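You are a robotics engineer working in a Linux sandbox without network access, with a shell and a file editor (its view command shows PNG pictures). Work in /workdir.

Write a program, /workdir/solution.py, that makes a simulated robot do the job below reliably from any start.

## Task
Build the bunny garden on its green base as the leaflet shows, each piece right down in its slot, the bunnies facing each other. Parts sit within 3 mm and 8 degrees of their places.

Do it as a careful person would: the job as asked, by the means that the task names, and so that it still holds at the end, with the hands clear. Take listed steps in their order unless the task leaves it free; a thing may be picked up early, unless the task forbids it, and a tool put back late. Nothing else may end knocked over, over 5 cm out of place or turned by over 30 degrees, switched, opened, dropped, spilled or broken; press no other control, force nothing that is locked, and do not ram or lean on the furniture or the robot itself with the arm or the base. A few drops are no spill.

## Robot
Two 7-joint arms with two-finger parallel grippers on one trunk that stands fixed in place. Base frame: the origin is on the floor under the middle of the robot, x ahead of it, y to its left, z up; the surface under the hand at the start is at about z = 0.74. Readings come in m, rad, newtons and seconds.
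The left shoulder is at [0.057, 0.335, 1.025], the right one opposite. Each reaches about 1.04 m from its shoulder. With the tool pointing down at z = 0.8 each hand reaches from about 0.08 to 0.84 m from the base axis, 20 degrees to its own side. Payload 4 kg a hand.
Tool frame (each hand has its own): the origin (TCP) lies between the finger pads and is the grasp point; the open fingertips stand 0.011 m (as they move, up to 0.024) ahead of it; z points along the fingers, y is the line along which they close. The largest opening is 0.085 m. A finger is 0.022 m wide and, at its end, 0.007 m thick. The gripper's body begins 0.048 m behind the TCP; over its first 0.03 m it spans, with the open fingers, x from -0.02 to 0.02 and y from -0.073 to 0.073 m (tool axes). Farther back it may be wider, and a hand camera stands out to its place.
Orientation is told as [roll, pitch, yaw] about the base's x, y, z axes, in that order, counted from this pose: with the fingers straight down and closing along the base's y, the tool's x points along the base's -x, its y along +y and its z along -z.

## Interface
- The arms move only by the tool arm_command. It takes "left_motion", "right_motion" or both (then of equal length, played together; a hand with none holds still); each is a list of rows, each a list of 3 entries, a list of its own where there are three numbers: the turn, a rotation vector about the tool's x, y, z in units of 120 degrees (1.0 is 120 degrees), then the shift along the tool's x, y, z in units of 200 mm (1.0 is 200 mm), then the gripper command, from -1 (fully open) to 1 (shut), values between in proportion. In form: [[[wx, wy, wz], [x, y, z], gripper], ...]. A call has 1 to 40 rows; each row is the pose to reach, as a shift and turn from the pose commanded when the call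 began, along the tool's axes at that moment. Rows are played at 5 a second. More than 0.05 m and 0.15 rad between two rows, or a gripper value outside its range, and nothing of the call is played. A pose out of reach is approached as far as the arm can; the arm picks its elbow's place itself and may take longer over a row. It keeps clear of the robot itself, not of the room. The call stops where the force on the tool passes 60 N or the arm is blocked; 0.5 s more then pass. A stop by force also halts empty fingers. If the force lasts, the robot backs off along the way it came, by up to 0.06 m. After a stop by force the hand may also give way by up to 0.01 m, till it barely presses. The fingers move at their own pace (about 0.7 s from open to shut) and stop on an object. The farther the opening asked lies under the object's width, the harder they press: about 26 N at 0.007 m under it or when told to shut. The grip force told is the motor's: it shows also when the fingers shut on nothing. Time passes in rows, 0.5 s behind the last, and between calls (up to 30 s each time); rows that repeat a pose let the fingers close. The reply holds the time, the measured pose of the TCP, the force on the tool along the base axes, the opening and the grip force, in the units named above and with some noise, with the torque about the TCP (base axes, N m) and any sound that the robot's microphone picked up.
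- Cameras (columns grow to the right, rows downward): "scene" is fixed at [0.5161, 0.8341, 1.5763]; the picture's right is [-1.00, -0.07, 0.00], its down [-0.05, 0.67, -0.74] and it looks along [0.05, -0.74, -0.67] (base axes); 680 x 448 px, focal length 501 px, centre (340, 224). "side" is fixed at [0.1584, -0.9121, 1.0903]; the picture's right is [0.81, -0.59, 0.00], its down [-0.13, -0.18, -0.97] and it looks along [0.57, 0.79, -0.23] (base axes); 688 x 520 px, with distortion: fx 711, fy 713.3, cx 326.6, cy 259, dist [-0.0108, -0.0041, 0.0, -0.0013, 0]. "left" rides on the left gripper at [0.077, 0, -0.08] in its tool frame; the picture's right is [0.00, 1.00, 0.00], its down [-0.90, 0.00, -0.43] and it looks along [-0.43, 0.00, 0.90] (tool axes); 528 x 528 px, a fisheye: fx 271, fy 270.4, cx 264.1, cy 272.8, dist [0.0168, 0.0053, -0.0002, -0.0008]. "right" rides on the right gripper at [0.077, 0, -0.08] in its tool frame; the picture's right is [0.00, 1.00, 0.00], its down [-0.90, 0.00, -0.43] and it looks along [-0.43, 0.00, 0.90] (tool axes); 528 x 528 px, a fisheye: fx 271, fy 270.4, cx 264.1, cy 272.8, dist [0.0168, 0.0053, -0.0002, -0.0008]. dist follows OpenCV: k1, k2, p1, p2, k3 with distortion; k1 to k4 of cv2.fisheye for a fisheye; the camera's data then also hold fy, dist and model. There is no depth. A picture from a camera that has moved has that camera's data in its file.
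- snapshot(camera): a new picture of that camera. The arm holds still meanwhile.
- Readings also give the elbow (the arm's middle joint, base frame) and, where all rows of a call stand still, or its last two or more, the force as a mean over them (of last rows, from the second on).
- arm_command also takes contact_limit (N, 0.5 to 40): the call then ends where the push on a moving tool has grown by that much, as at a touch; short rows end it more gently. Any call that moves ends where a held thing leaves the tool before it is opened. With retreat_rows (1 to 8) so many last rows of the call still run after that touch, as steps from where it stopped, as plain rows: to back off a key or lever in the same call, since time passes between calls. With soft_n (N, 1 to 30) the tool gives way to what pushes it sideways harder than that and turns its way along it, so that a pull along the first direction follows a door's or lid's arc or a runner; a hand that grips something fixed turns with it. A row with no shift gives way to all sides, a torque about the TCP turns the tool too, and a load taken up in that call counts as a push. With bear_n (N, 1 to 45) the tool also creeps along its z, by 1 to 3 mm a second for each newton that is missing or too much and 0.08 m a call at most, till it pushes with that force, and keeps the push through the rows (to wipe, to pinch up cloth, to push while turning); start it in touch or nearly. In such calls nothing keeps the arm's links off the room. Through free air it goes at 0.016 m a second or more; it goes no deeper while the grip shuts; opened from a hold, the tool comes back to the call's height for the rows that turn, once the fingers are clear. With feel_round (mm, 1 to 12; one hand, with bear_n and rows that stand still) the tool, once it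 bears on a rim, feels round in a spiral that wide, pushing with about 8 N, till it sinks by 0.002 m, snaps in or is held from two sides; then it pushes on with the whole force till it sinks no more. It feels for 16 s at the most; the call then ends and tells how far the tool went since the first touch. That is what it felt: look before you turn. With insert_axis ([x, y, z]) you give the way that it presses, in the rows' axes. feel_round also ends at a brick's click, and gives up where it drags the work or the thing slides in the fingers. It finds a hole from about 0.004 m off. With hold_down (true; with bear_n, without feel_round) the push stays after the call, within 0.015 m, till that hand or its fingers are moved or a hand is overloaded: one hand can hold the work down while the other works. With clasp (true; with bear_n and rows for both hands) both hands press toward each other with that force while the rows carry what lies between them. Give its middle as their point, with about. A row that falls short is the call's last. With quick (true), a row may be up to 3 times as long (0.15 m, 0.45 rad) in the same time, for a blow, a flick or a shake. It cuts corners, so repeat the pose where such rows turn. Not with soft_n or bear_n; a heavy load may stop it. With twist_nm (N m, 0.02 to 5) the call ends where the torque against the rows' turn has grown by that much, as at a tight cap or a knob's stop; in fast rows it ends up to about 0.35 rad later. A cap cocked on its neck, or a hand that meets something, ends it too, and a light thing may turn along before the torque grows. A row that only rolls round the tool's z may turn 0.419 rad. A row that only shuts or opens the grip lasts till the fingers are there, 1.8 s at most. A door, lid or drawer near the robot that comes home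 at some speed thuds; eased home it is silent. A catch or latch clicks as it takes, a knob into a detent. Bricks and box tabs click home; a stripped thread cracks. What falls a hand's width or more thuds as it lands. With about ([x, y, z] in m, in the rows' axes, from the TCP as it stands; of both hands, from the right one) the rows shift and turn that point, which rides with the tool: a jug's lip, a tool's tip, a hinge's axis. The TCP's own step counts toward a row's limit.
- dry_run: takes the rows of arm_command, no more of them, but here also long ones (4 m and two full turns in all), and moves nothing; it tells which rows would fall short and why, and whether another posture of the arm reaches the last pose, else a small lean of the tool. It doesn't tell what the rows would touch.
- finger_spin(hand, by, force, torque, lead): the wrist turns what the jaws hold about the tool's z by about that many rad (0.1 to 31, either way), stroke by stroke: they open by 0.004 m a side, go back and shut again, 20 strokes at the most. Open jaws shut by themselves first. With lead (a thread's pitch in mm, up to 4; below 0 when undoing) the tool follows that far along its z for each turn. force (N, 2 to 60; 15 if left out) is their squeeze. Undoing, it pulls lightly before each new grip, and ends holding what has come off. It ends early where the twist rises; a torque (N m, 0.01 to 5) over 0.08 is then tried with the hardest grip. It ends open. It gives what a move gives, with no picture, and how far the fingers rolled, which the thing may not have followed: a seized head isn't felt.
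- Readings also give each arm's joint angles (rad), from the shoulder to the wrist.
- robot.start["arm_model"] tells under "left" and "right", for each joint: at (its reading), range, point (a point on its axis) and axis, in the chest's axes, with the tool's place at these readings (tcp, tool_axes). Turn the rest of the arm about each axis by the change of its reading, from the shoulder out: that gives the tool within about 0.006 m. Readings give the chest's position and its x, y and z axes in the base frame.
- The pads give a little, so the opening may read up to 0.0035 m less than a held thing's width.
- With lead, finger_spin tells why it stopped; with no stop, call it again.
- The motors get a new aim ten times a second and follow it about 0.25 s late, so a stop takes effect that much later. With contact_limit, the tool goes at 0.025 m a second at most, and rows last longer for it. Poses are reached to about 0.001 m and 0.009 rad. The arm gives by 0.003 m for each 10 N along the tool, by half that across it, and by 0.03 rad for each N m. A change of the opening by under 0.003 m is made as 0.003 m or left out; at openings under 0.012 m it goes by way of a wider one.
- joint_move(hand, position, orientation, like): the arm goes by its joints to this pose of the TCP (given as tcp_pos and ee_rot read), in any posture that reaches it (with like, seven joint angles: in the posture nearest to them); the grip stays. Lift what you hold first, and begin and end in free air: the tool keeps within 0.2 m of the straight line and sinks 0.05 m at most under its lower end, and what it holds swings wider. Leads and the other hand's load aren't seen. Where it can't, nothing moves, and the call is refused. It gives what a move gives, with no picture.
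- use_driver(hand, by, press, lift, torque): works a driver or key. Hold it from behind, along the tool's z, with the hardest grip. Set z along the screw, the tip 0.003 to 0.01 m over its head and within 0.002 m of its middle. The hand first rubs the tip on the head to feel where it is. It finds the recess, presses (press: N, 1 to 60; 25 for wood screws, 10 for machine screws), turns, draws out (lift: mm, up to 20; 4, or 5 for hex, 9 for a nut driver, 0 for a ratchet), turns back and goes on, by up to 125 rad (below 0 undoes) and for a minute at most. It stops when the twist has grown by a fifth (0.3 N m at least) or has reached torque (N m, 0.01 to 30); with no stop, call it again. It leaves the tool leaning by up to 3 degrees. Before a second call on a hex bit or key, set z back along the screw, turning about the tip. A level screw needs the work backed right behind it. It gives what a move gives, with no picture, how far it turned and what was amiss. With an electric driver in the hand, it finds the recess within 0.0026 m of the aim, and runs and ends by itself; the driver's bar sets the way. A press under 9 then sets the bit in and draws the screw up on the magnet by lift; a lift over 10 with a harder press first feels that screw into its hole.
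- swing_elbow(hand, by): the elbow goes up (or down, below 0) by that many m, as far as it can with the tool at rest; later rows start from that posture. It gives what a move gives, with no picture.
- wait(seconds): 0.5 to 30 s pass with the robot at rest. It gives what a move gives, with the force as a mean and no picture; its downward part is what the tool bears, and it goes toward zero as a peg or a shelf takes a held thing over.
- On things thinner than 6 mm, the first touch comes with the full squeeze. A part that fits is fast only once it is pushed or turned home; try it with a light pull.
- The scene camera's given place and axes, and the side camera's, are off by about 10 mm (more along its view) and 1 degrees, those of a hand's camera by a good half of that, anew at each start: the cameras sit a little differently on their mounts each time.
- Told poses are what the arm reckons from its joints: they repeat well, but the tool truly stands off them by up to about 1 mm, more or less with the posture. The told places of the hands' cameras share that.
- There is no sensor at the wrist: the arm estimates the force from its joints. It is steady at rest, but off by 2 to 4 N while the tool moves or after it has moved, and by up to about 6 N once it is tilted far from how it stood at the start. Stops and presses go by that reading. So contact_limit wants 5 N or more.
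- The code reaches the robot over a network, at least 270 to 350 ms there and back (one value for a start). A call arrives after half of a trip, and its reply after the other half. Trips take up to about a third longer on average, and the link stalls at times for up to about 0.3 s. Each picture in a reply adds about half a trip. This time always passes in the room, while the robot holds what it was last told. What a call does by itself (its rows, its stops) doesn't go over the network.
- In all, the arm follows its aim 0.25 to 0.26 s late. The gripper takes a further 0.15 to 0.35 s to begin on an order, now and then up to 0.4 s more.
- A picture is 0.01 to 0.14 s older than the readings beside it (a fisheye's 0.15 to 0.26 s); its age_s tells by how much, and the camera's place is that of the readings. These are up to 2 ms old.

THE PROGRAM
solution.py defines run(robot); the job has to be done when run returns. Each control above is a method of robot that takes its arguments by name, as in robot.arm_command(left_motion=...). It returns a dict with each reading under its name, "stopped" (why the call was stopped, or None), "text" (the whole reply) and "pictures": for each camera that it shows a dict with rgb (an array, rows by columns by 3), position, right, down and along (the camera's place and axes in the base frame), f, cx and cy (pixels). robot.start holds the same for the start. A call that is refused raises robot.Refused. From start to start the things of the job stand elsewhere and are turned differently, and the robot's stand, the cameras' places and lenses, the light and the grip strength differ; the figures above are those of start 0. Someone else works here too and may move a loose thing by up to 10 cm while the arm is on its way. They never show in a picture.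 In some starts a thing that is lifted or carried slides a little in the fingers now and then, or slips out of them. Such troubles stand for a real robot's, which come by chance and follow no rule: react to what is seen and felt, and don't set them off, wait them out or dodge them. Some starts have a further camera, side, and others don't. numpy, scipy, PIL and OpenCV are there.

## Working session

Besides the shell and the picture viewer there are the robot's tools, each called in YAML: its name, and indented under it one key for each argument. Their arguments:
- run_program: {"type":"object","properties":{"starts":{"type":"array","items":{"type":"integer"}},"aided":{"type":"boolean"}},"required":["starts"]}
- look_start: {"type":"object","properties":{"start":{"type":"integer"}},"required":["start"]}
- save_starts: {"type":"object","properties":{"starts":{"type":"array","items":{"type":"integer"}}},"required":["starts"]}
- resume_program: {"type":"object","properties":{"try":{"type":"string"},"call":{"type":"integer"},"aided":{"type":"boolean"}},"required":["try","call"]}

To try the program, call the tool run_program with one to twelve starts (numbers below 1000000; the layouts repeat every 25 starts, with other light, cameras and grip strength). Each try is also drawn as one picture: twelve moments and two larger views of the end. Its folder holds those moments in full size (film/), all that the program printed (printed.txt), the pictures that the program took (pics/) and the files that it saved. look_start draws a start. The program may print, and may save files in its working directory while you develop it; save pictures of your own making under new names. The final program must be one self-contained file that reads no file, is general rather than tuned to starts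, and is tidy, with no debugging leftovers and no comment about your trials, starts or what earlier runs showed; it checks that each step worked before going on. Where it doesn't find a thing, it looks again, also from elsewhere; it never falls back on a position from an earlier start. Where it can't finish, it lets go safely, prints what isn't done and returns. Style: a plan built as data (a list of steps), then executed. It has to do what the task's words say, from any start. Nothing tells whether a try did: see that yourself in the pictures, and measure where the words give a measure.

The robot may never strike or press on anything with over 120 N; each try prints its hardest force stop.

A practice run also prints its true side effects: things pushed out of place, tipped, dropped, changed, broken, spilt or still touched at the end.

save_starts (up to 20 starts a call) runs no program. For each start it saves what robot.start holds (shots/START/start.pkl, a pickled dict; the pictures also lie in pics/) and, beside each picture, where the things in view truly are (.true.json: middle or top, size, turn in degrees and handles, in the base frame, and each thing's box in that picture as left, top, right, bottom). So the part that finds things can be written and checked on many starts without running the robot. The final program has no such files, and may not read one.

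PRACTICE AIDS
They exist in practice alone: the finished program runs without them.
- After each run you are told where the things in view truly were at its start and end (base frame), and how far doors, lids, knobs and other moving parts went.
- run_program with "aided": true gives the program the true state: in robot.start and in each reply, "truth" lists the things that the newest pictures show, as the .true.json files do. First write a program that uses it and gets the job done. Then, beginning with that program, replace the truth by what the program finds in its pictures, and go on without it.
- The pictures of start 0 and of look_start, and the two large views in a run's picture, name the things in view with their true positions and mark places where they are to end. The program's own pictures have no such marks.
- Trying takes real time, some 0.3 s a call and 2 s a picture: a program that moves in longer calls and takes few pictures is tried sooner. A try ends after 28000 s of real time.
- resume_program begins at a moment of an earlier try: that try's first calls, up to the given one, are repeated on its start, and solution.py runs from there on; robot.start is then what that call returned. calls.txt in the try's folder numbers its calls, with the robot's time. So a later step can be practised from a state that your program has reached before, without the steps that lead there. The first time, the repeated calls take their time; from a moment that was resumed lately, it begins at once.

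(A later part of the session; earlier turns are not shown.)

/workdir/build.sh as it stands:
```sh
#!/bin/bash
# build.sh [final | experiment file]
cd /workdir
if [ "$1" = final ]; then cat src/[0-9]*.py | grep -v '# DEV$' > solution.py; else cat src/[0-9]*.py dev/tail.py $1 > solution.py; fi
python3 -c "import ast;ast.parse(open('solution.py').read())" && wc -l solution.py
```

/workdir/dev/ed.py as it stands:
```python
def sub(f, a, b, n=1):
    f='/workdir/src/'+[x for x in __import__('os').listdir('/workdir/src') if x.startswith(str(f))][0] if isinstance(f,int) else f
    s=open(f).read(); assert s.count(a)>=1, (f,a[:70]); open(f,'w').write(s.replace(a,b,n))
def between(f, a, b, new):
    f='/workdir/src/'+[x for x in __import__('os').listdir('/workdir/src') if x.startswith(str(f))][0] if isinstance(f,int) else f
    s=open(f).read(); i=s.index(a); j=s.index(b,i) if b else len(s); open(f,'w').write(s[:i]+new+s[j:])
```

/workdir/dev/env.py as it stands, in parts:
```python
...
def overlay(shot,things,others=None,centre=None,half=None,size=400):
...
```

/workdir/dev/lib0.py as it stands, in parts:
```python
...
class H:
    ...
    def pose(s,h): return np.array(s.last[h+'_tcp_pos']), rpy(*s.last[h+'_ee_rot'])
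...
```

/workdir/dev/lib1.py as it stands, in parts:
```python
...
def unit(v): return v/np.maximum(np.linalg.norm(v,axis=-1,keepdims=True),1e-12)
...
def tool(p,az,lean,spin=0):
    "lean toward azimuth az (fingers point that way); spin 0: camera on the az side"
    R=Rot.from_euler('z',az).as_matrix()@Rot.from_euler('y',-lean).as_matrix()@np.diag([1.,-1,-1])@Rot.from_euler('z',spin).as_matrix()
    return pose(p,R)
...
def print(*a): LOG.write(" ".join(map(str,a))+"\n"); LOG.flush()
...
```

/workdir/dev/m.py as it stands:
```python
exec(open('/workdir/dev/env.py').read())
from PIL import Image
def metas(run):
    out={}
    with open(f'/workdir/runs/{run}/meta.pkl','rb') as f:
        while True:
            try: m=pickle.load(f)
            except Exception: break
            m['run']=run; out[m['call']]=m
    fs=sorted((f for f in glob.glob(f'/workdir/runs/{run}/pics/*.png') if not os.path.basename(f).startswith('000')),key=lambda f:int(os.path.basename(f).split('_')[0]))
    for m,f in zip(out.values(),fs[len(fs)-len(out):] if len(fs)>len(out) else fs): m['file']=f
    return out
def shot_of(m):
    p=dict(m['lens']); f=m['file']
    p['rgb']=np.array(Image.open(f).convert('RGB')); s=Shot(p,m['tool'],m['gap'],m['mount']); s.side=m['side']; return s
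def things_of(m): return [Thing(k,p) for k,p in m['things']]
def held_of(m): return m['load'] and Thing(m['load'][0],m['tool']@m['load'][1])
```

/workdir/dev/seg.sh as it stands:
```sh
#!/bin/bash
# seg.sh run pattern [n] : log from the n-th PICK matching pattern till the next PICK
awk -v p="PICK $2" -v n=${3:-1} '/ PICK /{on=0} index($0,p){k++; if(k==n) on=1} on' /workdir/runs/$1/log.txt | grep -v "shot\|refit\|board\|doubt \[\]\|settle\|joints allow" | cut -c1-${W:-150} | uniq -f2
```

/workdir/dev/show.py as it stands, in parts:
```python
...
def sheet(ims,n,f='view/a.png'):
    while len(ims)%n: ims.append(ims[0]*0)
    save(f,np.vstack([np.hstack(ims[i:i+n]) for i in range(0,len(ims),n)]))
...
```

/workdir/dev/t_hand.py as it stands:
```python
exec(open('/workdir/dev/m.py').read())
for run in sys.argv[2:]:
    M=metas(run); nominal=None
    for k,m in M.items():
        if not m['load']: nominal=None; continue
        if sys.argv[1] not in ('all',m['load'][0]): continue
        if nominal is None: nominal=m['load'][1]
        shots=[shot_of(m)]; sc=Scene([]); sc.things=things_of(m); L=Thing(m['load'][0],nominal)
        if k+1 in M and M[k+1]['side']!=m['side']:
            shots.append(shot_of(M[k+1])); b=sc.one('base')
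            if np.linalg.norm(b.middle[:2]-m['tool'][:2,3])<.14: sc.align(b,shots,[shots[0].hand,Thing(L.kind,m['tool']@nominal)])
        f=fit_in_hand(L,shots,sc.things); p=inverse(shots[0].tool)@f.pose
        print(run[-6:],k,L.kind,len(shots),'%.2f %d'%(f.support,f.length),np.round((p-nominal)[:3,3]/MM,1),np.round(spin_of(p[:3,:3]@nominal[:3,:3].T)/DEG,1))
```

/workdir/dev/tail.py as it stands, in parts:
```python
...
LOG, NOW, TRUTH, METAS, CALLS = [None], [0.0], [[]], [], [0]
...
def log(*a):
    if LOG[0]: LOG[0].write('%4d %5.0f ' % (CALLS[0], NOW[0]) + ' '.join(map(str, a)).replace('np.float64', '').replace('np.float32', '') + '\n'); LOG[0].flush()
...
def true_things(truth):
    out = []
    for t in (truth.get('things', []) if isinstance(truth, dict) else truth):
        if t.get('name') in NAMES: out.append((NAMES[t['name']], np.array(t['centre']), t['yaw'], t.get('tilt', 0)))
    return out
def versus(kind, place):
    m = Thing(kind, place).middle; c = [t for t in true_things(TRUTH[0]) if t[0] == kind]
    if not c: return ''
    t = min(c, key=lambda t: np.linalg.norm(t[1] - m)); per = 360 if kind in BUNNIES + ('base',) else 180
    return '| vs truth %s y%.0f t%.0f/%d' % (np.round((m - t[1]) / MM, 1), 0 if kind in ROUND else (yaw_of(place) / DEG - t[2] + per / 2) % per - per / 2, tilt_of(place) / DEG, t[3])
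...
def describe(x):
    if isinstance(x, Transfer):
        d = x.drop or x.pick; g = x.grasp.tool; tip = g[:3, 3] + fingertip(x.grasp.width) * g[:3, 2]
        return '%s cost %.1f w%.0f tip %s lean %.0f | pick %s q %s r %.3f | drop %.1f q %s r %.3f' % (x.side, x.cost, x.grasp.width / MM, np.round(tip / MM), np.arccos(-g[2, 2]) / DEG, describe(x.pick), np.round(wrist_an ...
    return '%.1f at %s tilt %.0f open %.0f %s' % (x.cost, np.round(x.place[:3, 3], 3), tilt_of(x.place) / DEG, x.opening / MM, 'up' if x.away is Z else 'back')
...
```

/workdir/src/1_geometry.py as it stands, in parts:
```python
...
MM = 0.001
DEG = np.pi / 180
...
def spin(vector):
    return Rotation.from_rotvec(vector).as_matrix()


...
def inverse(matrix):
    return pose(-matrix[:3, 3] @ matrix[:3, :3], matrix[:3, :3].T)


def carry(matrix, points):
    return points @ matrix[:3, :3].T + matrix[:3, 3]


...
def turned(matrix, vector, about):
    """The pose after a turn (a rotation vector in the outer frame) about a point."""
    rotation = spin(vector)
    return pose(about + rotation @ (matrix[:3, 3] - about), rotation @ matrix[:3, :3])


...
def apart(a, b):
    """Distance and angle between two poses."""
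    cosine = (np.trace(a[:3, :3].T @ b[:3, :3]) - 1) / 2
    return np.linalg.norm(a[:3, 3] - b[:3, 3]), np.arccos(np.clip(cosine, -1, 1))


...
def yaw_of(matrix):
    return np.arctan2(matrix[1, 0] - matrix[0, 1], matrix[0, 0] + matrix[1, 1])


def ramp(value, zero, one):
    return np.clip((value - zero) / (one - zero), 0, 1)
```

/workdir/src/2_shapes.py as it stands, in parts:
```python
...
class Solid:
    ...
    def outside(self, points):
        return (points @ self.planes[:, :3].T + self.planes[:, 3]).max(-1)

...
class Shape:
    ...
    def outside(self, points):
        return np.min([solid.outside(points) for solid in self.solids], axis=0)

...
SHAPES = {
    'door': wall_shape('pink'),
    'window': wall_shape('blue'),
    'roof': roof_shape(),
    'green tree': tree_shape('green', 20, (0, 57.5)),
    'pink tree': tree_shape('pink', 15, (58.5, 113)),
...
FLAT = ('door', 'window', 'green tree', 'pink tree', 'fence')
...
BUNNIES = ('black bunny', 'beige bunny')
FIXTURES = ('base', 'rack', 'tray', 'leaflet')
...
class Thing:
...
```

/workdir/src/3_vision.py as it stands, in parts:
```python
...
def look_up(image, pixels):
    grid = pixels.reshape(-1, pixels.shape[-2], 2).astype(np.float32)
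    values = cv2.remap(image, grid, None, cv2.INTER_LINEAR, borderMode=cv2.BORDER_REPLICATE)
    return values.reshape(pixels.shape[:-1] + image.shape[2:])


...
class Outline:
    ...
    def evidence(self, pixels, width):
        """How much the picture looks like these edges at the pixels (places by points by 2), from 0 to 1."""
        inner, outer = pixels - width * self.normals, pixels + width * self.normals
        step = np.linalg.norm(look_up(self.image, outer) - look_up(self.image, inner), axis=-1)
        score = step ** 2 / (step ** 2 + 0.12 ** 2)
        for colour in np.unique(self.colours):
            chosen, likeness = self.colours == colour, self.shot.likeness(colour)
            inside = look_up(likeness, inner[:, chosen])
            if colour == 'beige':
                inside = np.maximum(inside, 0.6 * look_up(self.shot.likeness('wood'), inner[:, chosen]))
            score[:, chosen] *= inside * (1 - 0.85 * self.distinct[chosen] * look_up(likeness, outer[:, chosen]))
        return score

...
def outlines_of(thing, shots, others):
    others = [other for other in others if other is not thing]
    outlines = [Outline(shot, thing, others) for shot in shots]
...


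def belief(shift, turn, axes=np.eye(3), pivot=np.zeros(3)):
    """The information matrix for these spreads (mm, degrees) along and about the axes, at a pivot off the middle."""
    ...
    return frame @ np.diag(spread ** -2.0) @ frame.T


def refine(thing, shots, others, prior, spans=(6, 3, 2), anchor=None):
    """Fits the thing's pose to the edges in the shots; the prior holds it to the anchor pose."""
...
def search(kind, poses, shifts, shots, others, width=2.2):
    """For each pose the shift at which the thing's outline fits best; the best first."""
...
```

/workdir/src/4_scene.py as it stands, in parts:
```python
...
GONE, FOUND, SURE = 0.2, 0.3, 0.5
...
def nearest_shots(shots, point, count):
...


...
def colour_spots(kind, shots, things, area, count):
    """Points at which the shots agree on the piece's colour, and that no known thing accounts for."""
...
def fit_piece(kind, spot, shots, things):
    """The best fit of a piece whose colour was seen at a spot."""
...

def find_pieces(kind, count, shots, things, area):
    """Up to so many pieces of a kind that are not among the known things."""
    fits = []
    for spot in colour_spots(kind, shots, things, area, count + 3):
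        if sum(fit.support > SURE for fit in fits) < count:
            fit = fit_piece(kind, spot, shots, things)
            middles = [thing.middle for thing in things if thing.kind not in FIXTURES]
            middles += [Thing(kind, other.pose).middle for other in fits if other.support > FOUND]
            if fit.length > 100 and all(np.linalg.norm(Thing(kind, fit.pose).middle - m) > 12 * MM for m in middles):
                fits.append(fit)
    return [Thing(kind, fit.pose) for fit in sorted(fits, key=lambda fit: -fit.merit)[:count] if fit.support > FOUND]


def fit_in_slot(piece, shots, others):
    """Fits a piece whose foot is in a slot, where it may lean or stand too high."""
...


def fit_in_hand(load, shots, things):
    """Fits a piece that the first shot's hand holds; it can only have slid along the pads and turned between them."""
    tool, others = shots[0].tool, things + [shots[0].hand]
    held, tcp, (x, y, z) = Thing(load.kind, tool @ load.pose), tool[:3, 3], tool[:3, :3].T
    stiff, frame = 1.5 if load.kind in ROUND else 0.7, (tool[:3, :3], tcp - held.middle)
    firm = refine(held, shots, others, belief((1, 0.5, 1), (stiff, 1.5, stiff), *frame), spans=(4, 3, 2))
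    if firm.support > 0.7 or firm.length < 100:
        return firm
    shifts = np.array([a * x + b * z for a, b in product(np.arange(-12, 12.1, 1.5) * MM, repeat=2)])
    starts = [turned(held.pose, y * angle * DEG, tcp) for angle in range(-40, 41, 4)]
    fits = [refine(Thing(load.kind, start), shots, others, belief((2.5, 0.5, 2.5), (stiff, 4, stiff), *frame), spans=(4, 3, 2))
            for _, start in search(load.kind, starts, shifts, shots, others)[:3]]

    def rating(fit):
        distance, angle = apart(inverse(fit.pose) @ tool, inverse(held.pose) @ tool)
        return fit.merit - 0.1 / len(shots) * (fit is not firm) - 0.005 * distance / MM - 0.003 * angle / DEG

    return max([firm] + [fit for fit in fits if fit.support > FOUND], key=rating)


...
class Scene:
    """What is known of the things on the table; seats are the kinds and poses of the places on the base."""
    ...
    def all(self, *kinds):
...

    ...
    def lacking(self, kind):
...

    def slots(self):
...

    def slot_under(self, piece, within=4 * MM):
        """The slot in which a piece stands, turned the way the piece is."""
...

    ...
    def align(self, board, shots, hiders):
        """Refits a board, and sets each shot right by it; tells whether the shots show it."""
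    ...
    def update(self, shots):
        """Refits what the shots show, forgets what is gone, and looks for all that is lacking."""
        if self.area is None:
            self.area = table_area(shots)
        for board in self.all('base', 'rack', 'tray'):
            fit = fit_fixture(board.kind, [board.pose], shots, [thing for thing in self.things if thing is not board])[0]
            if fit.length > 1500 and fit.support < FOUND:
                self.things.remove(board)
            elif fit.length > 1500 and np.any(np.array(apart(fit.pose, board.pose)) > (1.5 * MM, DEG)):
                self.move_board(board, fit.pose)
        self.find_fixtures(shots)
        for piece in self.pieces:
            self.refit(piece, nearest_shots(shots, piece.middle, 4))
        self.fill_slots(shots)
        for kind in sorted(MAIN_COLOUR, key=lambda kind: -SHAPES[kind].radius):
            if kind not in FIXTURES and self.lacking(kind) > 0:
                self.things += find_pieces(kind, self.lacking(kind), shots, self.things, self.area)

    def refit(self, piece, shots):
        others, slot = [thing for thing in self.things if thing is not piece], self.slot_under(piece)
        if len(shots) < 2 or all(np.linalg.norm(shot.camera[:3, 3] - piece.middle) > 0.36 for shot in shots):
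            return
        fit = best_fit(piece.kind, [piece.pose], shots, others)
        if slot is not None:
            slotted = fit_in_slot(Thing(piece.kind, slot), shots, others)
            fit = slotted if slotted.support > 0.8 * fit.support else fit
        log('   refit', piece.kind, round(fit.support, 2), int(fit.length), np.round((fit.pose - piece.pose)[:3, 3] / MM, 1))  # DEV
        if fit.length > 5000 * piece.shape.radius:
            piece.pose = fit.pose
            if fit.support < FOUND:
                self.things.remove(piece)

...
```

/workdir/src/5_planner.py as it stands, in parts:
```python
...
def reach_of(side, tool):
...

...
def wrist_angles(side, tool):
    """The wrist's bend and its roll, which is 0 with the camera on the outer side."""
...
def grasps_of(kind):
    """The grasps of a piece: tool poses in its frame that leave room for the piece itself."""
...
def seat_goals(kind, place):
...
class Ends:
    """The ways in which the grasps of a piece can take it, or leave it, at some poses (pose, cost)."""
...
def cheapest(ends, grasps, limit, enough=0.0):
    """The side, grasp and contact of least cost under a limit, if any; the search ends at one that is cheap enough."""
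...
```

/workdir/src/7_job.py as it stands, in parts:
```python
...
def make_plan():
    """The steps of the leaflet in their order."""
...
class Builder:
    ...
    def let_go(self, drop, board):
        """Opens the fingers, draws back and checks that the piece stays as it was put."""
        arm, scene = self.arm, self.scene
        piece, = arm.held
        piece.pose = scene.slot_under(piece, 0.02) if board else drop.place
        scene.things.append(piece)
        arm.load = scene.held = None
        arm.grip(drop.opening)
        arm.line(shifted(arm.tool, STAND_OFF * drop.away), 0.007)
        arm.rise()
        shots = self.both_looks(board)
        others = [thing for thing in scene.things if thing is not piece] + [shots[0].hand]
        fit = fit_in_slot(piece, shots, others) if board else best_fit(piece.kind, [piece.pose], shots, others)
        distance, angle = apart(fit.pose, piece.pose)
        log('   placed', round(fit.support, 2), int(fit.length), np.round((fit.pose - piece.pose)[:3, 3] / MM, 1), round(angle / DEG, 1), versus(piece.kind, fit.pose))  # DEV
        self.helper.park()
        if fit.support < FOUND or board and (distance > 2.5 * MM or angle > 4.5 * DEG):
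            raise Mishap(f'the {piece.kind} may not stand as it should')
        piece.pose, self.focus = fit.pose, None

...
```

```bash
cd /workdir && W=130 dev/seg.sh 015_start0 "black bunny" | grep -v "~ \(left\|short\)" | head -20; echo; W=130 dev/seg.sh 015_start1 "black bunny" | grep -v "~ \(left\|short\)"| head -24; echo;  W=130 dev/seg.sh 015_start20 "black bunny" | grep -v "~ \(left\|short\)"| head -20
```

```text
 224   507 PICK black bunny right cost 3.6 w44 tip [ 0. -1.  5.] lean 8 | pick 0.7 at [ 0.608 -0.33   0.749] tilt 0 open 56 back q
 228   518    seen 0.46 410 [0.3 0.1 0.2] [ 0.8  0.6 -1.9] | vs truth [ 0.4 -1.  -0.4] y-0 t1/0
 231   525    grip 44.1 [ 0.7 -0.5 -0.7]
 233   528 DROP black bunny 2.4 at [ 0.683 -0.051  0.75 ] tilt 0 open 53 back
 235   535    held 0.43 380 [-1.3  0.2 -0.8] [-0.2 -1.7 -0.1] | vs truth [ 0.1 -0.4  0.2] y0 t2/0
 235   535    view (array([-0.04,  0.16,  0.12]), array([ 0.7, -1.4]), 45)
 239   546    held 0.03 541 [-0.   0.2 -0.1] [-0.1 -0.2 -0. ] | vs truth [ 0.4 -0.5  0.2] y1 t1/2
 239   546    at [-0.2 -0.5 24.6] [-0.4 -0.4  0. ] h 24.4..24.8 rise 7.4
 243   551    held 0.03 403 [0.1 0.2 0. ] [-0. -0. -0.] | vs truth [-0.4 -0.5  0.2] y0 t0/2
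 243   551    at [-0.2 -0.1  8.8] [-0.1 -0.  -0.1] h 8.7..8.8 rise 7.4
 248   558    placed 0.07 346 [ 0.   0.6 -0.6] 2.3 | vs truth [ 1.7  6.4 -5.4] y-1 t2/13
 249   564 MISHAP black bunny the black bunny may not stand as it should
 255   573 scene lacks {} seated XXXXXX..........
 255   573 MISHAP black bunny no way was found to take the black bunny
 261   588 scene lacks {} seated XXXXXXX.........

 224   517 PICK black bunny right cost 2.9 w44 tip [ 0. -3.  7.] lean 15 | pick 0.0 at [ 0.624 -0.328  0.749] tilt 0 open 56 back 
 226   522    doubt [('beige bunny', (0.01), 98), ('pink tree', (0.27), 320)]
 228   528    seen 0.59 370 [-0.8  0.  -0.1] [-0.7  0.7 -2.5] | vs truth [-0.1 -0.2 -0.3] y1 t1/0
 231   535    grip 43.9 [-0.  -0.6 -0.3]
 233   538 DROP black bunny 2.4 at [ 0.61  -0.008  0.75 ] tilt 0 open 53 back
 235   545    held 0.51 408 [-1.9  0.3  0.1] [-0.5 -1.4  0. ] | vs truth [ 1.5 -0.   0.4] y-0 t1/0
 235   545    view (array([0.04, 0.16, 0.12]), array([1.4, 0.9]), 45)
 239   554    held 0.1 434 [ 0.3  0.  -0.2] [ 0.1  0.4 -0.3] | vs truth [ 1.5 -0.2  0.2] y0 t1/1
 239   554    at [-0.6  0.1 24.1] [-0.2 -0.6 -0.2] h 23.8..24.4 rise 6.8
 243   559    held 0.06 320 [0.3 0.  0.2] [ 0.  -0.  -0.1] | vs truth [ 1.2 -0.6 -0.4] y-0 t0/2
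 243   559    at [-0.3 -0.8  8. ] [ 0.2  0.1 -0.2] h 7.9..8.0 rise 6.8
 248   566    placed 0.21 295 [ 0.2 -0.2 -0.4] 2.3 | vs truth [-3.8  0.6 -5.1] y-2 t2/12
 249   571 MISHAP black bunny the black bunny may not stand as it should
 255   581 scene lacks {} seated XXXXXX..........
 255   581 MISHAP black bunny no way was found to take the black bunny
 261   596 scene lacks {} seated XXXXXX..........
 261   596 MISHAP black bunny no way was found to take the black bunny
 267   610 scene lacks {} seated XXXXXX..........
 267   610 MISHAP black bunny no way was found to take the black bunny
 273   625 scene lacks {} seated XXXXXX..........
 273   625 MISHAP black bunny no way was found to take the black bunny
 279   640 scene lacks {} seated XXXXXX..........

 278   669 PICK black bunny right cost 3.2 w44 tip [0. 7. 4.] lean 0 | pick 0.0 at [ 0.62  -0.231  0.749] tilt 0 open 56 back q [ 
 282   679    seen 0.47 352 [-0.2 -0.7  0. ] [-0.6 -0.3  0. ] | vs truth [-1.   0.1 -0.4] y1 t1/0
 285   686    grip 44.1 [-0.3 -0.2 -0.1]
 287   689 DROP black bunny 2.2 at [ 0.699 -0.055  0.75 ] tilt 0 open 53 back
 289   692    doubt [('beige bunny', (0.21), 117)]
 289   692    held 0.41 333 [-0.5  0.3 -0.1] [-0.5 -1.4 -0.2] | vs truth [-0.  -0.7 -0.3] y0 t1/1
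 289   692    view (array([-0.17,  0.  ,  0.12]), array([ 1., -1.]), 45)
 293   703    held 0.09 393 [ 0.   0.1 -0.1] [-0.1 -0.4 -0. ] | vs truth [-0.9 -0.2 -0.1] y0 t1/1
 293   703    at [-0.8 -0.6 23.8] [-0.3  0.1  0.1] h 23.6..23.9 rise 6.9
 295   708    ~ touch [0.0, -1.6, 1.1]
 297   708    held 0.07 293 [ 0.1 -0.   0.3] [-0.   0.2 -0. ] | vs truth [-1.3  0.6  0.3] y0 t0/2
 297   708    at [ 0.1 -0.1  8.6] [-0.1 -0.3 -0. ] h 8.5..8.7 rise 6.9
 302   715    placed 0.42 292 [-0.7 -0.3  1.4] 3.4 | vs truth [ 0.6  2.2 -2.9] y-0 t4/10
 303   721 MISHAP beige bunny no way was found to take the beige bunny
 309   735 scene lacks {} seated XXXXXXX.........
 309   735 MISHAP beige bunny no way was found to take the beige bunny
 315   750 scene lacks {'beige bunny': 1} seated XXXXXXX.........
 344   805 scene lacks {} seated XXXXXXX.........
```

```bash
cd /workdir && cat > /tmp/a.py <<'E'
exec(open('/workdir/dev/m.py').read())
ims=[]
for run,ks,c in (('015_start2',(391,392,396,397),(0.62,-0.068,0.772)),('015_start0',(242,243,247,248),(0.683,-0.051,0.772)),('015_start20',(296,297,301,302),(0.699,-0.055,0.772))):
    M=metas(run)
    for k in ks:
        s=shot_of(M[k]); ims.append(overlay(s,[],None,c,.045,300))
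sheet(ims,4)
E
python3 /tmp/a.py
```

```text
(no output)
```

View /workdir/view/a.png

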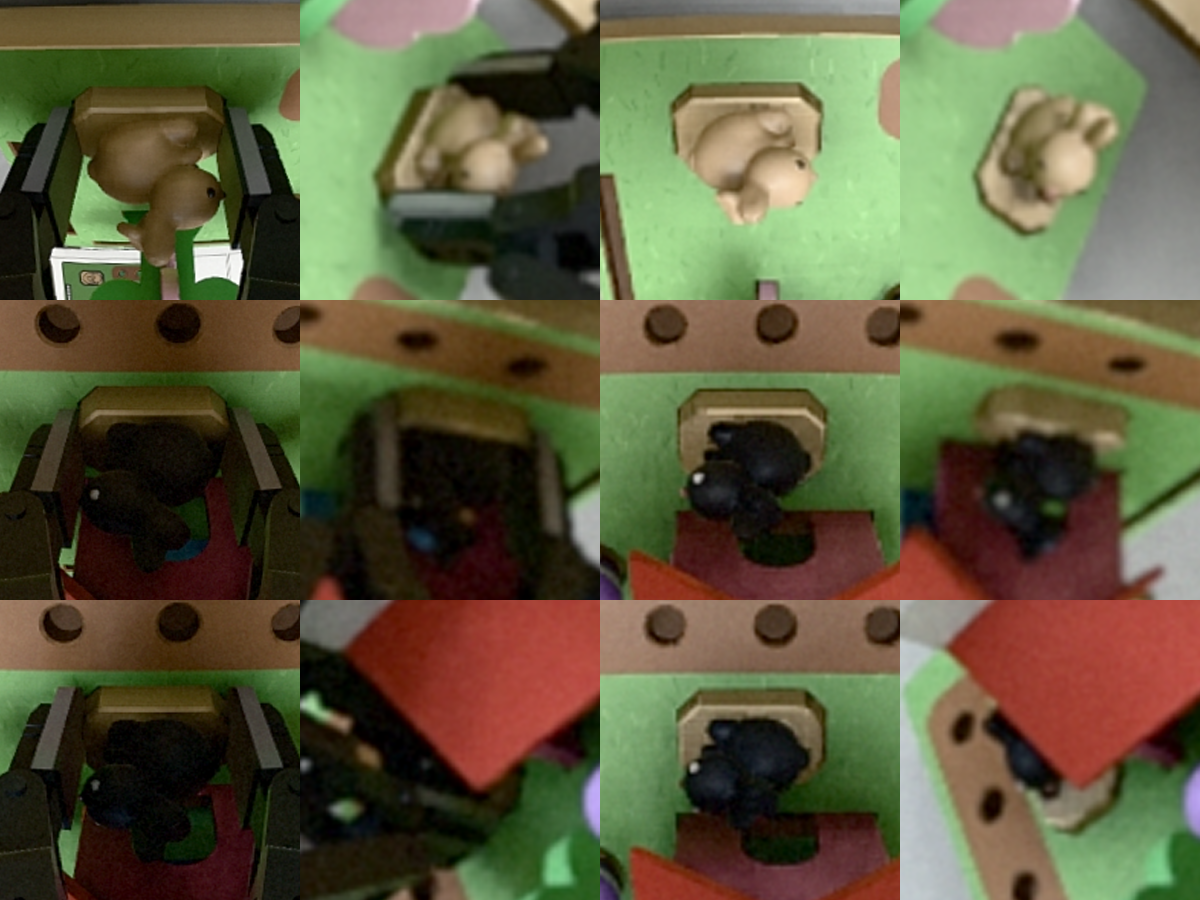

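```bash
cd /workdir && grep -h "out of reach" runs/015_start0/log.txt | head -2 | cut -c1-330; grep -h -B1 "out of reach" runs/015_start{0,1,11,20,23}/log.txt | grep view | cut -c1-120; echo; W=170 dev/seg.sh 015_start20 "fence" 3 | head -8; echo; W=220 dev/seg.sh 015_start1 "fence" 4 | head -9; cat > /tmp/a.py <<'E'
exec(open('/workdir/dev/m.py').read())
M=metas('015_start1'); ks=[k for k in M if k>568][:3]; ims=[]
for k in ks:
    s=shot_of(M[k]); ims.append(overlay(s,[],None,(0.718,0.293,0.775),.09,400))
print([t for t in true_things(M[ks[0]]['truth']) if t[0]=='fence'])
sheet(ims,3)
E
python3 /tmp/a.py
```

```text
 203   462    ~ left ['left hand out of reach, approached as far as the arm can: row 17 (row 17: the arm would meet the other arm; short by 0.031 m and 0.07 rad)']
 204   464    ~ left ['left hand out of reach, approached as far as the arm can: row 2 (row 2: the arm would meet the other arm; short by 0.015 m and 0.0 rad)']
 202   456    view (array([-0.16, -0.04,  0.13]), array([ 1.3, -1.1]), 45)
 297   682    view (array([-0.19, -0.11,  0.12]), array([ 1.5, -1.3]), 45)
 616  1380    view (array([-0.21, -0.06,  0.12]), array([ 1.3, -1.1]), 45)
 208   473    view (array([-0.21, -0.06,  0.13]), array([ 1.3, -0.1]), 45)
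 462   979    view (array([-0.19, -0.11,  0.12]), array([ 1.6, -1. ]), 45)
 257   617    view (array([-0.16, -0.04,  0.13]), array([ 1.3, -0.1]), 45)
 475  1044    view (array([-0.19,  0.11,  0.12]), array([1.6, 1. ]), 45)

 435  1033 PICK fence left cost 0.0 w6 tip [ 0.  0. 31.] lean 0 | pick 0.0 at [0.751 0.282 0.743] tilt 1 open 19 back q [1.3 1.4] r 0.695 | drop 0.0 q [1.3 1.4] r 0.695
 439  1047    seen 0.78 192 [0.4 0.4 0. ] [0.2 0.1 0.3] | vs truth [-0.1  1.2  0.6] y0 t0/0
 442  1053    grip 6.1 [-0.  -0.2 -0.2]
 444  1057 MISHAP left fence no way was found to set the fence down
 450  1069 scene lacks {} seated XXXXXXXXXX......
 450  1069 MISHAP left fence no way was found to set the fence down

 559  1169 PICK fence left cost 0.6 w6 tip [-18.   0.  32.] lean 23 | pick 0.1 at [0.717 0.278 0.742] tilt 0 open 19 back q [1.2 1.7] r 0.664 | drop 0.2 q [ 1.  -1.2] r 0.662
 563  1178    seen 0.78 170 [0.7 0.5 0.1] [-0.1  0.5  0.1] | vs truth [0.6 0.4 0.5] y-0 t0/0
 566  1184    grip 6.0 [ 0.6  0.8 -0. ]
 568  1187    ~ left ['stopped in row 5 (left hand): the held thing left the tool; the commanded pose is now the measured one']
 568  1187 MISHAP right fence the fence slipped out of the fingers
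 575  1197 scene lacks {'fence': 1} seated XXXXXXXXXXX.....
 665  1392 MISHAP right fence no fence was found
 695  1464 scene lacks {'fence': 1} seated XXXXXXXXXXX.....
 755  1598 MISHAP right fence no fence was found
[('fence', array([ 0.712, -0.013,  0.779]), -95.0, 0), ('fence', array([ 0.703, -0.123,  0.779]), -94.0, 0), ('fence', array([0.652, 0.053, 0.779]), -4.0, 0), ('fence', array([0.718, 0.293, 0.775]), -90.0, 5)]
```

View /workdir/view/a.png

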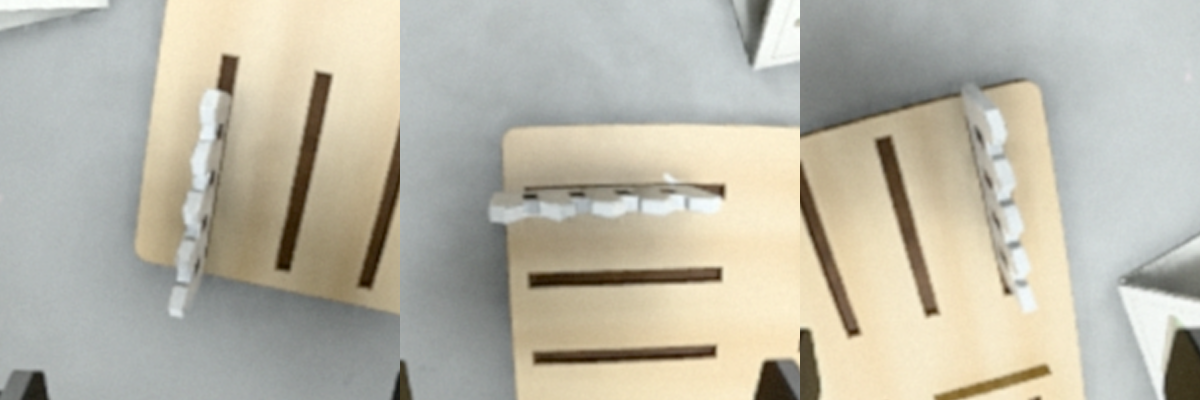

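```bash
cd /workdir && grep -h "hardship" runs/015_start{0,20,23,11}/log.txt | cut -c1-120; W=150 dev/seg.sh 015_start20 base | head -8; cat > /tmp/a.py <<'E'
exec(open('/workdir/dev/m.py').read())
M=metas('015_start20'); m=M[max(k for k in M if k<440)]; th=things_of(m)
plan=make_plan(); base=[t for t in th if t.kind=='base'][0]
print([(t.kind,np.round(t.pose[:3,3],3),round(yaw_of(t.pose)/DEG)) for t in th if t.kind in FIXTURES])
st=plan[10]; goals=seat_goals('fence',base.pose@st.seat)
for drop in (None,'leaflet','roof','black bunny','door','window'):
    o=[t for t in th if t.kind!=drop]
    b=cheapest(Ends('fence',goals,o,True),grasps_of('fence'),30)
    print(drop,b and (b[0],round(b[1].cost,1),np.round(b[1].tool[:3,3]/MM),np.round(b[1].tool[:3,2],2),describe(b[2]),np.round(wrist_angles(b[0],b[2].tool),1),reach_of(b[0],b[2].tool)))
E
python3 /tmp/a.py
```

```text
  29    67 hardship [0.  0.  0.  0.  0.  0.  0.  0.  0.  0.  8.5 0.  0.  0.  0.  0. ]
  29    67 hardship [0.  0.  0.  0.  0.  0.  8.5 0.  0.  0.  1.3 0.  0.  0.  0.  0. ]
  29    68 hardship [0.  0.  0.  0.  0.  0.  0.  0.  0.  0.  8.5 0.  0.  0.  0.  0. ]
  29    64 hardship [0.  0.  0.  0.  0.  8.5 0.  0.  8.5 8.5 0.  0.  0.  0.  0.  0. ]
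  29    67 PICK base left cost 1.2 w40 tip [-50. -65.  14.] lean 12 | pick 0.3 at [ 0.677 -0.061  0.74 ] tilt 0 open 50 up q [ 1.1 -0.2] r 0.709 | dro
  31   102    doubt [('beige bunny', (0.05), 109)]
  33   107    seen 0.78 2064 [-0.1  0.2  1.1] [ 0.  -0.7  0.1] | vs truth [-0.8  0.2  1. ] y0 t1/0
  36   114    grip 41.5 [-0.1 -0.   0.7]
  45   131 scene lacks {} seated ................
[('base', array([ 0.642, -0.06 ,  0.74 ]), 156), ('leaflet', array([ 0.895, -0.079,  0.745]), -1), ('rack', array([0.726, 0.218, 0.74 ]), -92), ('tray', array([ 0.694, -0.333,  0.74 ]), 87)]
None ('right', np.float64(1.1), array([42.,  0., 59.]), array([ 0.26,  0.  , -0.97]), '4.2 at [ 0.744 -0.117  0.75 ] tilt 4 open 15 back', array([ 1.3, -0.9]), np.float64(0.7167481795713931))
leaflet ('right', np.float64(1.1), array([42.,  0., 59.]), array([ 0.26,  0.  , -0.97]), '4.2 at [ 0.744 -0.117  0.75 ] tilt 4 open 15 back', array([ 1.3, -0.9]), np.float64(0.7167481795713931))
roof ('right', np.float64(0.0), array([-2.,  0., 55.]), array([ 0.13,  0.  , -0.99]), '0.3 at [ 0.744 -0.117  0.75 ] tilt 0 open 15 back', array([ 1.2, -0.8]), np.float64(0.6952096829612141))
black bunny ('right', np.float64(1.1), array([42.,  0., 59.]), array([ 0.26,  0.  , -0.97]), '4.2 at [ 0.744 -0.117  0.75 ] tilt 4 open 15 back', array([ 1.3, -0.9]), np.float64(0.7167481795713931))
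door ('right', np.float64(1.1), array([42.,  0., 59.]), array([ 0.26,  0.  , -0.97]), '4.2 at [ 0.744 -0.117  0.75 ] tilt 4 open 15 back', array([ 1.3, -0.9]), np.float64(0.7167481795713931))
window ('right', np.float64(1.1), array([42.,  0., 59.]), array([ 0.26,  0.  , -0.97]), '4.2 at [ 0.744 -0.117  0.75 ] tilt 4 open 15 back', array([ 1.3, -0.9]), np.float64(0.7167481795713931))
```

```bash
cd /workdir && cat > /tmp/e.py <<'E'
exec(open('/workdir/dev/ed.py').read())
# --- scene
sub(4,'''def find_pieces(kind, count, shots, things, area):
    """Up to so many pieces of a kind that are not among the known things."""
    fits = []
    for spot in colour_spots(kind, shots, things, area, count + 3):
        if sum(fit.support > SURE for fit in fits) < count:
            fit = fit_piece(kind, spot, shots, things)
            middles = [thing.middle for thing in things if thing.kind not in FIXTURES]
            middles += [Thing(kind, other.pose).middle for other in fits if other.support > FOUND]
            if fit.length > 100 and all(np.linalg.norm(Thing(kind, fit.pose).middle - m) > 12 * MM for m in middles):
                fits.append(fit)
    return [Thing(kind, fit.pose) for fit in sorted(fits, key=lambda fit: -fit.merit)[:count] if fit.support > FOUND]
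''','''def find_pieces(kind, count, shots, things, area, slots):
    """Up to so many pieces of a kind that are not among the known things, loose or caught in one of the slots."""
    fits, found = [], []
    searches = [partial(fit_piece, kind, spot) for spot in colour_spots(kind, shots, things, area, count + 3)]
    for look_for in searches + [partial(fit_caught, Thing(kind, slot), 45) for slot in slots]:
        if sum(fit.support > SURE and fit.length > 100 for fit in fits) < count or kind in FLAT:
            fits.append(look_for(shots, things))
    for fit in sorted(fits, key=lambda fit: -fit.merit):
        piece = Thing(kind, fit.pose)
        if fit.support > FOUND and fit.length > 100 and not any(overlap(piece, other) for other in things + found):
            found.append(piece)
    return found[:count]


def overlap(piece, other):
    """Whether a piece would take up much the same room as another thing."""
    if other.kind in FIXTURES or np.linalg.norm(piece.middle - other.middle) > piece.shape.radius + other.shape.radius:
        return False
    points = carry(inverse(other.pose) @ piece.pose, piece.shape.cloud)
    return np.mean(np.min([solid.outside(points) for solid in other.shape.solids], axis=0) < MM) > 0.25
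''')
sub(4,'''def fit_in_hand(load''','''def fit_caught(piece, along, shots, things):
    """Fits a piece that is caught askew or too high in a slot, and up to so many millimetres along it."""
    shots, (x, y, z) = nearest_shots(shots, piece.middle, 4), piece.pose[:3, :3].T
    others = [thing for thing in things if np.linalg.norm(thing.middle - piece.middle) < thing.shape.radius + 0.1]
    leans, pitches = ((-10, 0, 10), range(-15, 16, 5)) if piece.kind in FLAT else ((-12, -6, 0, 6, 12),) * 2
    starts = [turned(piece.pose, (lean * x + pitch * y) * DEG, piece.pose[:3, 3] + 5 * MM * z) for lean, pitch in product(leans, pitches)]
    shifts = np.array([a * x + b * z for a, b in product(range(-along, along + 1, 3), range(2, 11, 2))]) * MM
    fits = [refine(Thing(piece.kind, start), shots, others, belief(2, 4), spans=(4, 3, 2))
            for _, start in search(piece.kind, starts, shifts, shots[:3], others)[:2]]
    return max(fits, key=lambda fit: fit.merit)


def fit_placed(piece, shots, others):
    """Fits a piece that should be right down in its slot, but may not be."""
    firm = fit_in_slot(piece, shots, others)
    caught = fit_caught(piece, 3, shots, others) if firm.support < 0.7 and firm.length > 100 else firm
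    return caught if caught.merit > firm.merit + 0.08 else firm


def fit_in_hand(load''')
sub(4,'''                self.things += find_pieces(kind, self.lacking(kind), shots, self.things, self.area)''',
'''                slots = [slot for owner, slot in self.slots() if kind in FLAT and owner in (kind, 'fence')
                         and all(apart(slot, piece.pose)[0] > 4 * MM for piece in self.pieces)]
                self.things += find_pieces(kind, self.lacking(kind), shots, self.things, self.area, slots)''')
sub(4,'''            slotted = fit_in_slot(Thing(piece.kind, slot), shots, others)''','''            slotted = fit_placed(Thing(piece.kind, slot), shots, others)''')
sub(7,"fit = fit_in_slot(piece, shots, others) if board","fit = fit_placed(piece, shots, others) if board")
# --- vision
sub(3,'''            score[:, chosen] *= inside * (1 - 0.85 * self.distinct[chosen] * look_up(likeness, outer[:, chosen]))
''','''            score[:, chosen] *= 1 - 0.85 * self.distinct[chosen] * look_up(likeness, outer[:, chosen])
            if colour == 'black':
                dark, light = (look_up(self.image, side[:, chosen]).max(-1) + 0.03 for side in (inner, outer))
                score[:, chosen] = np.maximum(score[:, chosen], 0.7 * ramp(light / dark, 1.15, 1.6))
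            score[:, chosen] *= inside
''')
E
python3 /tmp/e.py && ./build.sh && cat > dev/t_placed.py <<'E'
exec(open('/workdir/dev/m.py').read())
import re
for run in sys.argv[2:]:
    M=metas(run)
    for l in open(f'/workdir/runs/{run}/log.txt'):
        if ' placed ' not in l: continue
        k=int(l.split()[0]); m=M[k-1]; sc=Scene([(s.kind,s.seat) for s in make_plan()]); sc.things=things_of(m); p=sc.things[-1]
        if sys.argv[1]!='all' and sys.argv[1] not in p.kind or sc.slot_under(p) is None: continue
        shots=[shot_of(m),shot_of(M[k])]; TRUTH[0]=m['truth']; b=min(sc.all('base','rack'),key=lambda b:apart(b.pose,p.pose)[0]); sc.align(b,shots,[shots[0].hand])
        o=sc.things[:-1]+[shots[0].hand]; a=fit_in_slot(p,shots,o); t=time.time(); c=fit_caught(p,3,shots,o)
        d=lambda f:'%.2f/%.2f %.1fmm %.0fd'%(f.support,f.merit,apart(f.pose,p.pose)[0]/MM,apart(f.pose,p.pose)[1]/DEG)
        if sys.argv[1]!='all' or c.merit>a.merit+.04 or a.support<.35: print(run[4:],k,p.kind,d(a),'|',d(c),versus(p.kind,p.pose)[10:],'%.1fs'%(time.time()-t))
E
python3 dev/t_placed.py bunny 015_start{0,1,2,11,20,23}; python3 dev/t_hand.py "black bunny" 015_start{0,20}
```

```text
2265 solution.py
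start0 248 black bunny 0.14/0.11 0.2mm 2d | 0.48/0.38 5.0mm 8d  [ 1.5  4.9 -4.8] y-0 t0/13 0.2s
start0 313 beige bunny 0.47/0.27 0.4mm 1d | 0.48/0.28 0.9mm 2d  [ 0.2  0.2 -0.6] y1 t0/0 0.1s
start0 638 black bunny 0.46/0.31 0.3mm 1d | 0.62/0.42 6.7mm 4d  [ 0.5 -0.  -0.6] y-0 t0/0 0.1s
start1 248 black bunny 0.26/0.19 0.3mm 3d | 0.54/0.40 4.5mm 8d  [-4.5  0.4 -4.7] y-0 t0/12 0.2s
start1 346 black bunny 0.46/0.33 0.4mm 3d | 0.48/0.35 1.0mm 5d  [ 0.8 -0.1 -0.7] y-0 t0/0 0.2s
start1 481 beige bunny 0.50/0.35 1.3mm 1d | 0.45/0.32 1.6mm 1d  [-0.4 -1.3 -0.8] y-0 t0/0 0.2s
start2 240 black bunny 0.17/0.14 1.1mm 1d | 0.37/0.29 5.6mm 11d  [-9.3  0.2 -3.7] y-1 t0/27 0.2s
start2 372 black bunny 0.65/0.52 0.8mm 1d | 0.66/0.53 1.8mm 3d  [-0.3 -0.  -1.1] y-1 t0/0 0.2s
start2 397 beige bunny 0.25/0.18 0.4mm 1d | 0.62/0.45 2.9mm 8d  [-2.6 -0.7 -2.9] y0 t0/7 0.2s
start11 255 black bunny 0.53/0.38 0.7mm 3d | 0.55/0.40 1.2mm 4d  [-0.1  0.9 -0.6] y0 t0/0 0.2s
start11 286 beige bunny 0.51/0.35 1.2mm 1d | 0.53/0.36 1.8mm 3d  [ 0.2 -0.2 -1.1] y-1 t0/0 0.2s
start20 302 black bunny 0.44/0.33 1.6mm 4d | 0.51/0.39 5.2mm 12d  [ 1.7  3.9 -4.2] y0 t0/10 0.2s
start20 374 beige bunny 0.60/0.41 0.5mm 2d | 0.60/0.42 0.9mm 2d  [-0.9  0.3 -0.3] y-1 t0/0 0.2s
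start23 283 black bunny 0.53/0.40 0.4mm 1d | 0.54/0.40 1.9mm 4d  [-0.1 -0.5 -0.5] y1 t0/0 0.2s
start23 308 beige bunny 0.48/0.33 1.5mm 2d | 0.56/0.38 2.4mm 12d  [-0.4 -2.6 -2.8] y-0 t0/7 0.2s
start0 235 black bunny 1 0.54 376 [-1.3  0.2 -0.8] [-0.3 -1.8 -0.1]
start0 238 black bunny 2 0.24 540 [-1.4  0.3 -0.6] [-0.1 -1.3  0.1]
start0 242 black bunny 2 0.26 399 [ 0.1  0.1 -0.1] [-0.1 -0.2 -0. ]
start0 593 black bunny 1 0.30 312 [-0.7  0.1  0. ] [-0.1 -0.5 -0. ]
start0 596 black bunny 2 0.48 468 [-1.2  0.5  0.1] [-0.3 -1.3 -0.1]
start0 616 black bunny 1 0.55 344 [-0.4  0.1 -0.2] [-0.5 -1.6 -0.1]
start0 622 black bunny 2 0.28 352 [-0.1  0.  -0. ] [-0.2 -0.6  0. ]
start0 627 black bunny 2 0.24 311 [ 0.3 -0.1 -0.1] [-0.1  0.1  0.1]
start0 632 black bunny 2 0.27 259 [ 0.2 -0.2  0. ] [-0.   0.1  0. ]
tart20 289 black bunny 1 0.56 334 [-0.5  0.4 -0.1] [-0.5 -1.7 -0.1]
tart20 292 black bunny 2 0.39 393 [-0.3  0.2 -0.3] [-0.3 -1.4 -0. ]
tart20 296 black bunny 2 0.29 293 [ 0.3 -0.2  0. ] [-0.   0.3 -0. ]
```

```bash
cd /workdir && cat > dev/bun.py <<'E'
exec(open('/workdir/dev/m.py').read())
def bunny_views(runs,kind,dmax=.17):
    out=[]
    for run in runs:
        M=metas(run); last=None
        for k,m in M.items():
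            ts=[t for t in true_things(m['truth']) if t[0]==kind and t[3]<=1]
            if not ts or 'file' not in m: continue
            t=ts[0]; R=spin(Z*(t[2])*DEG); P=pose(t[1]-R@SHAPES[kind].middle,R)
            c=carry(inverse(P),np.array(m['lens']['position']))-SHAPES[kind].middle
            if np.linalg.norm(c)<dmax and (last is None or np.linalg.norm(c-last)>.02):
                s=shot_of(m); last=c
                o=[x for x in things_of(m) if x.kind!=kind]
                if sum(a.weights.sum() for a in outlines_of(Thing(kind,P),[s],o))>150: out.append((run,k,s,P,o,c))
    return out
RUNS=['014_start9']+['015_start%d'%s for s in (0,1,2,11,20,23)]
E
cat > /tmp/a.py <<'E'
exec(open('/workdir/dev/bun.py').read())
ims=[]
for kind in BUNNIES[::-1]:
    V=sorted(bunny_views(RUNS,kind),key=lambda v:np.linalg.norm(v[5])); print(kind,len(V)); ch=[]
    for v in V:
        if all(unit(v[5])@unit(w[5])<.96 for w in ch): ch.append(v)
    for run,k,s,P,o,c in (ch*2)[:5]:
        f=refine(Thing(kind,P),[s],o,belief(1,1),spans=(4,3,2)); print(run,k,np.round(c/MM),round(f.support,2))
        if kind=='black bunny': s.lens['rgb']=(255*(s.lens['rgb']/255.)**.55).astype(np.uint8)
        ims.append(overlay(s,[Thing(kind,f.pose)],o,Thing(kind,P).middle,.03,300))
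sheet(ims,5)
E
python3 /tmp/a.py
```

```text
beige bunny 23
014_start9 566 [-18. -41.  88.] 0.44
015_start23 405 [ 47. -63.  71.] 0.43
015_start1 359 [-12.  63.  90.] 0.39
015_start11 267 [ -3. -76.  80.] 0.38
015_start23 263 [ -6. -21. 114.] 0.23
black bunny 44
015_start20 211 [-57.  26.  70.] 0.24
015_start23 486 [ 31.   1. 104.] 0.46
015_start11 242 [  0. -65.  90.] 0.25
015_start0 235 [-0. 89. 69.] 0.52
015_start23 517 [  8.  50. 103.] 0.41
```

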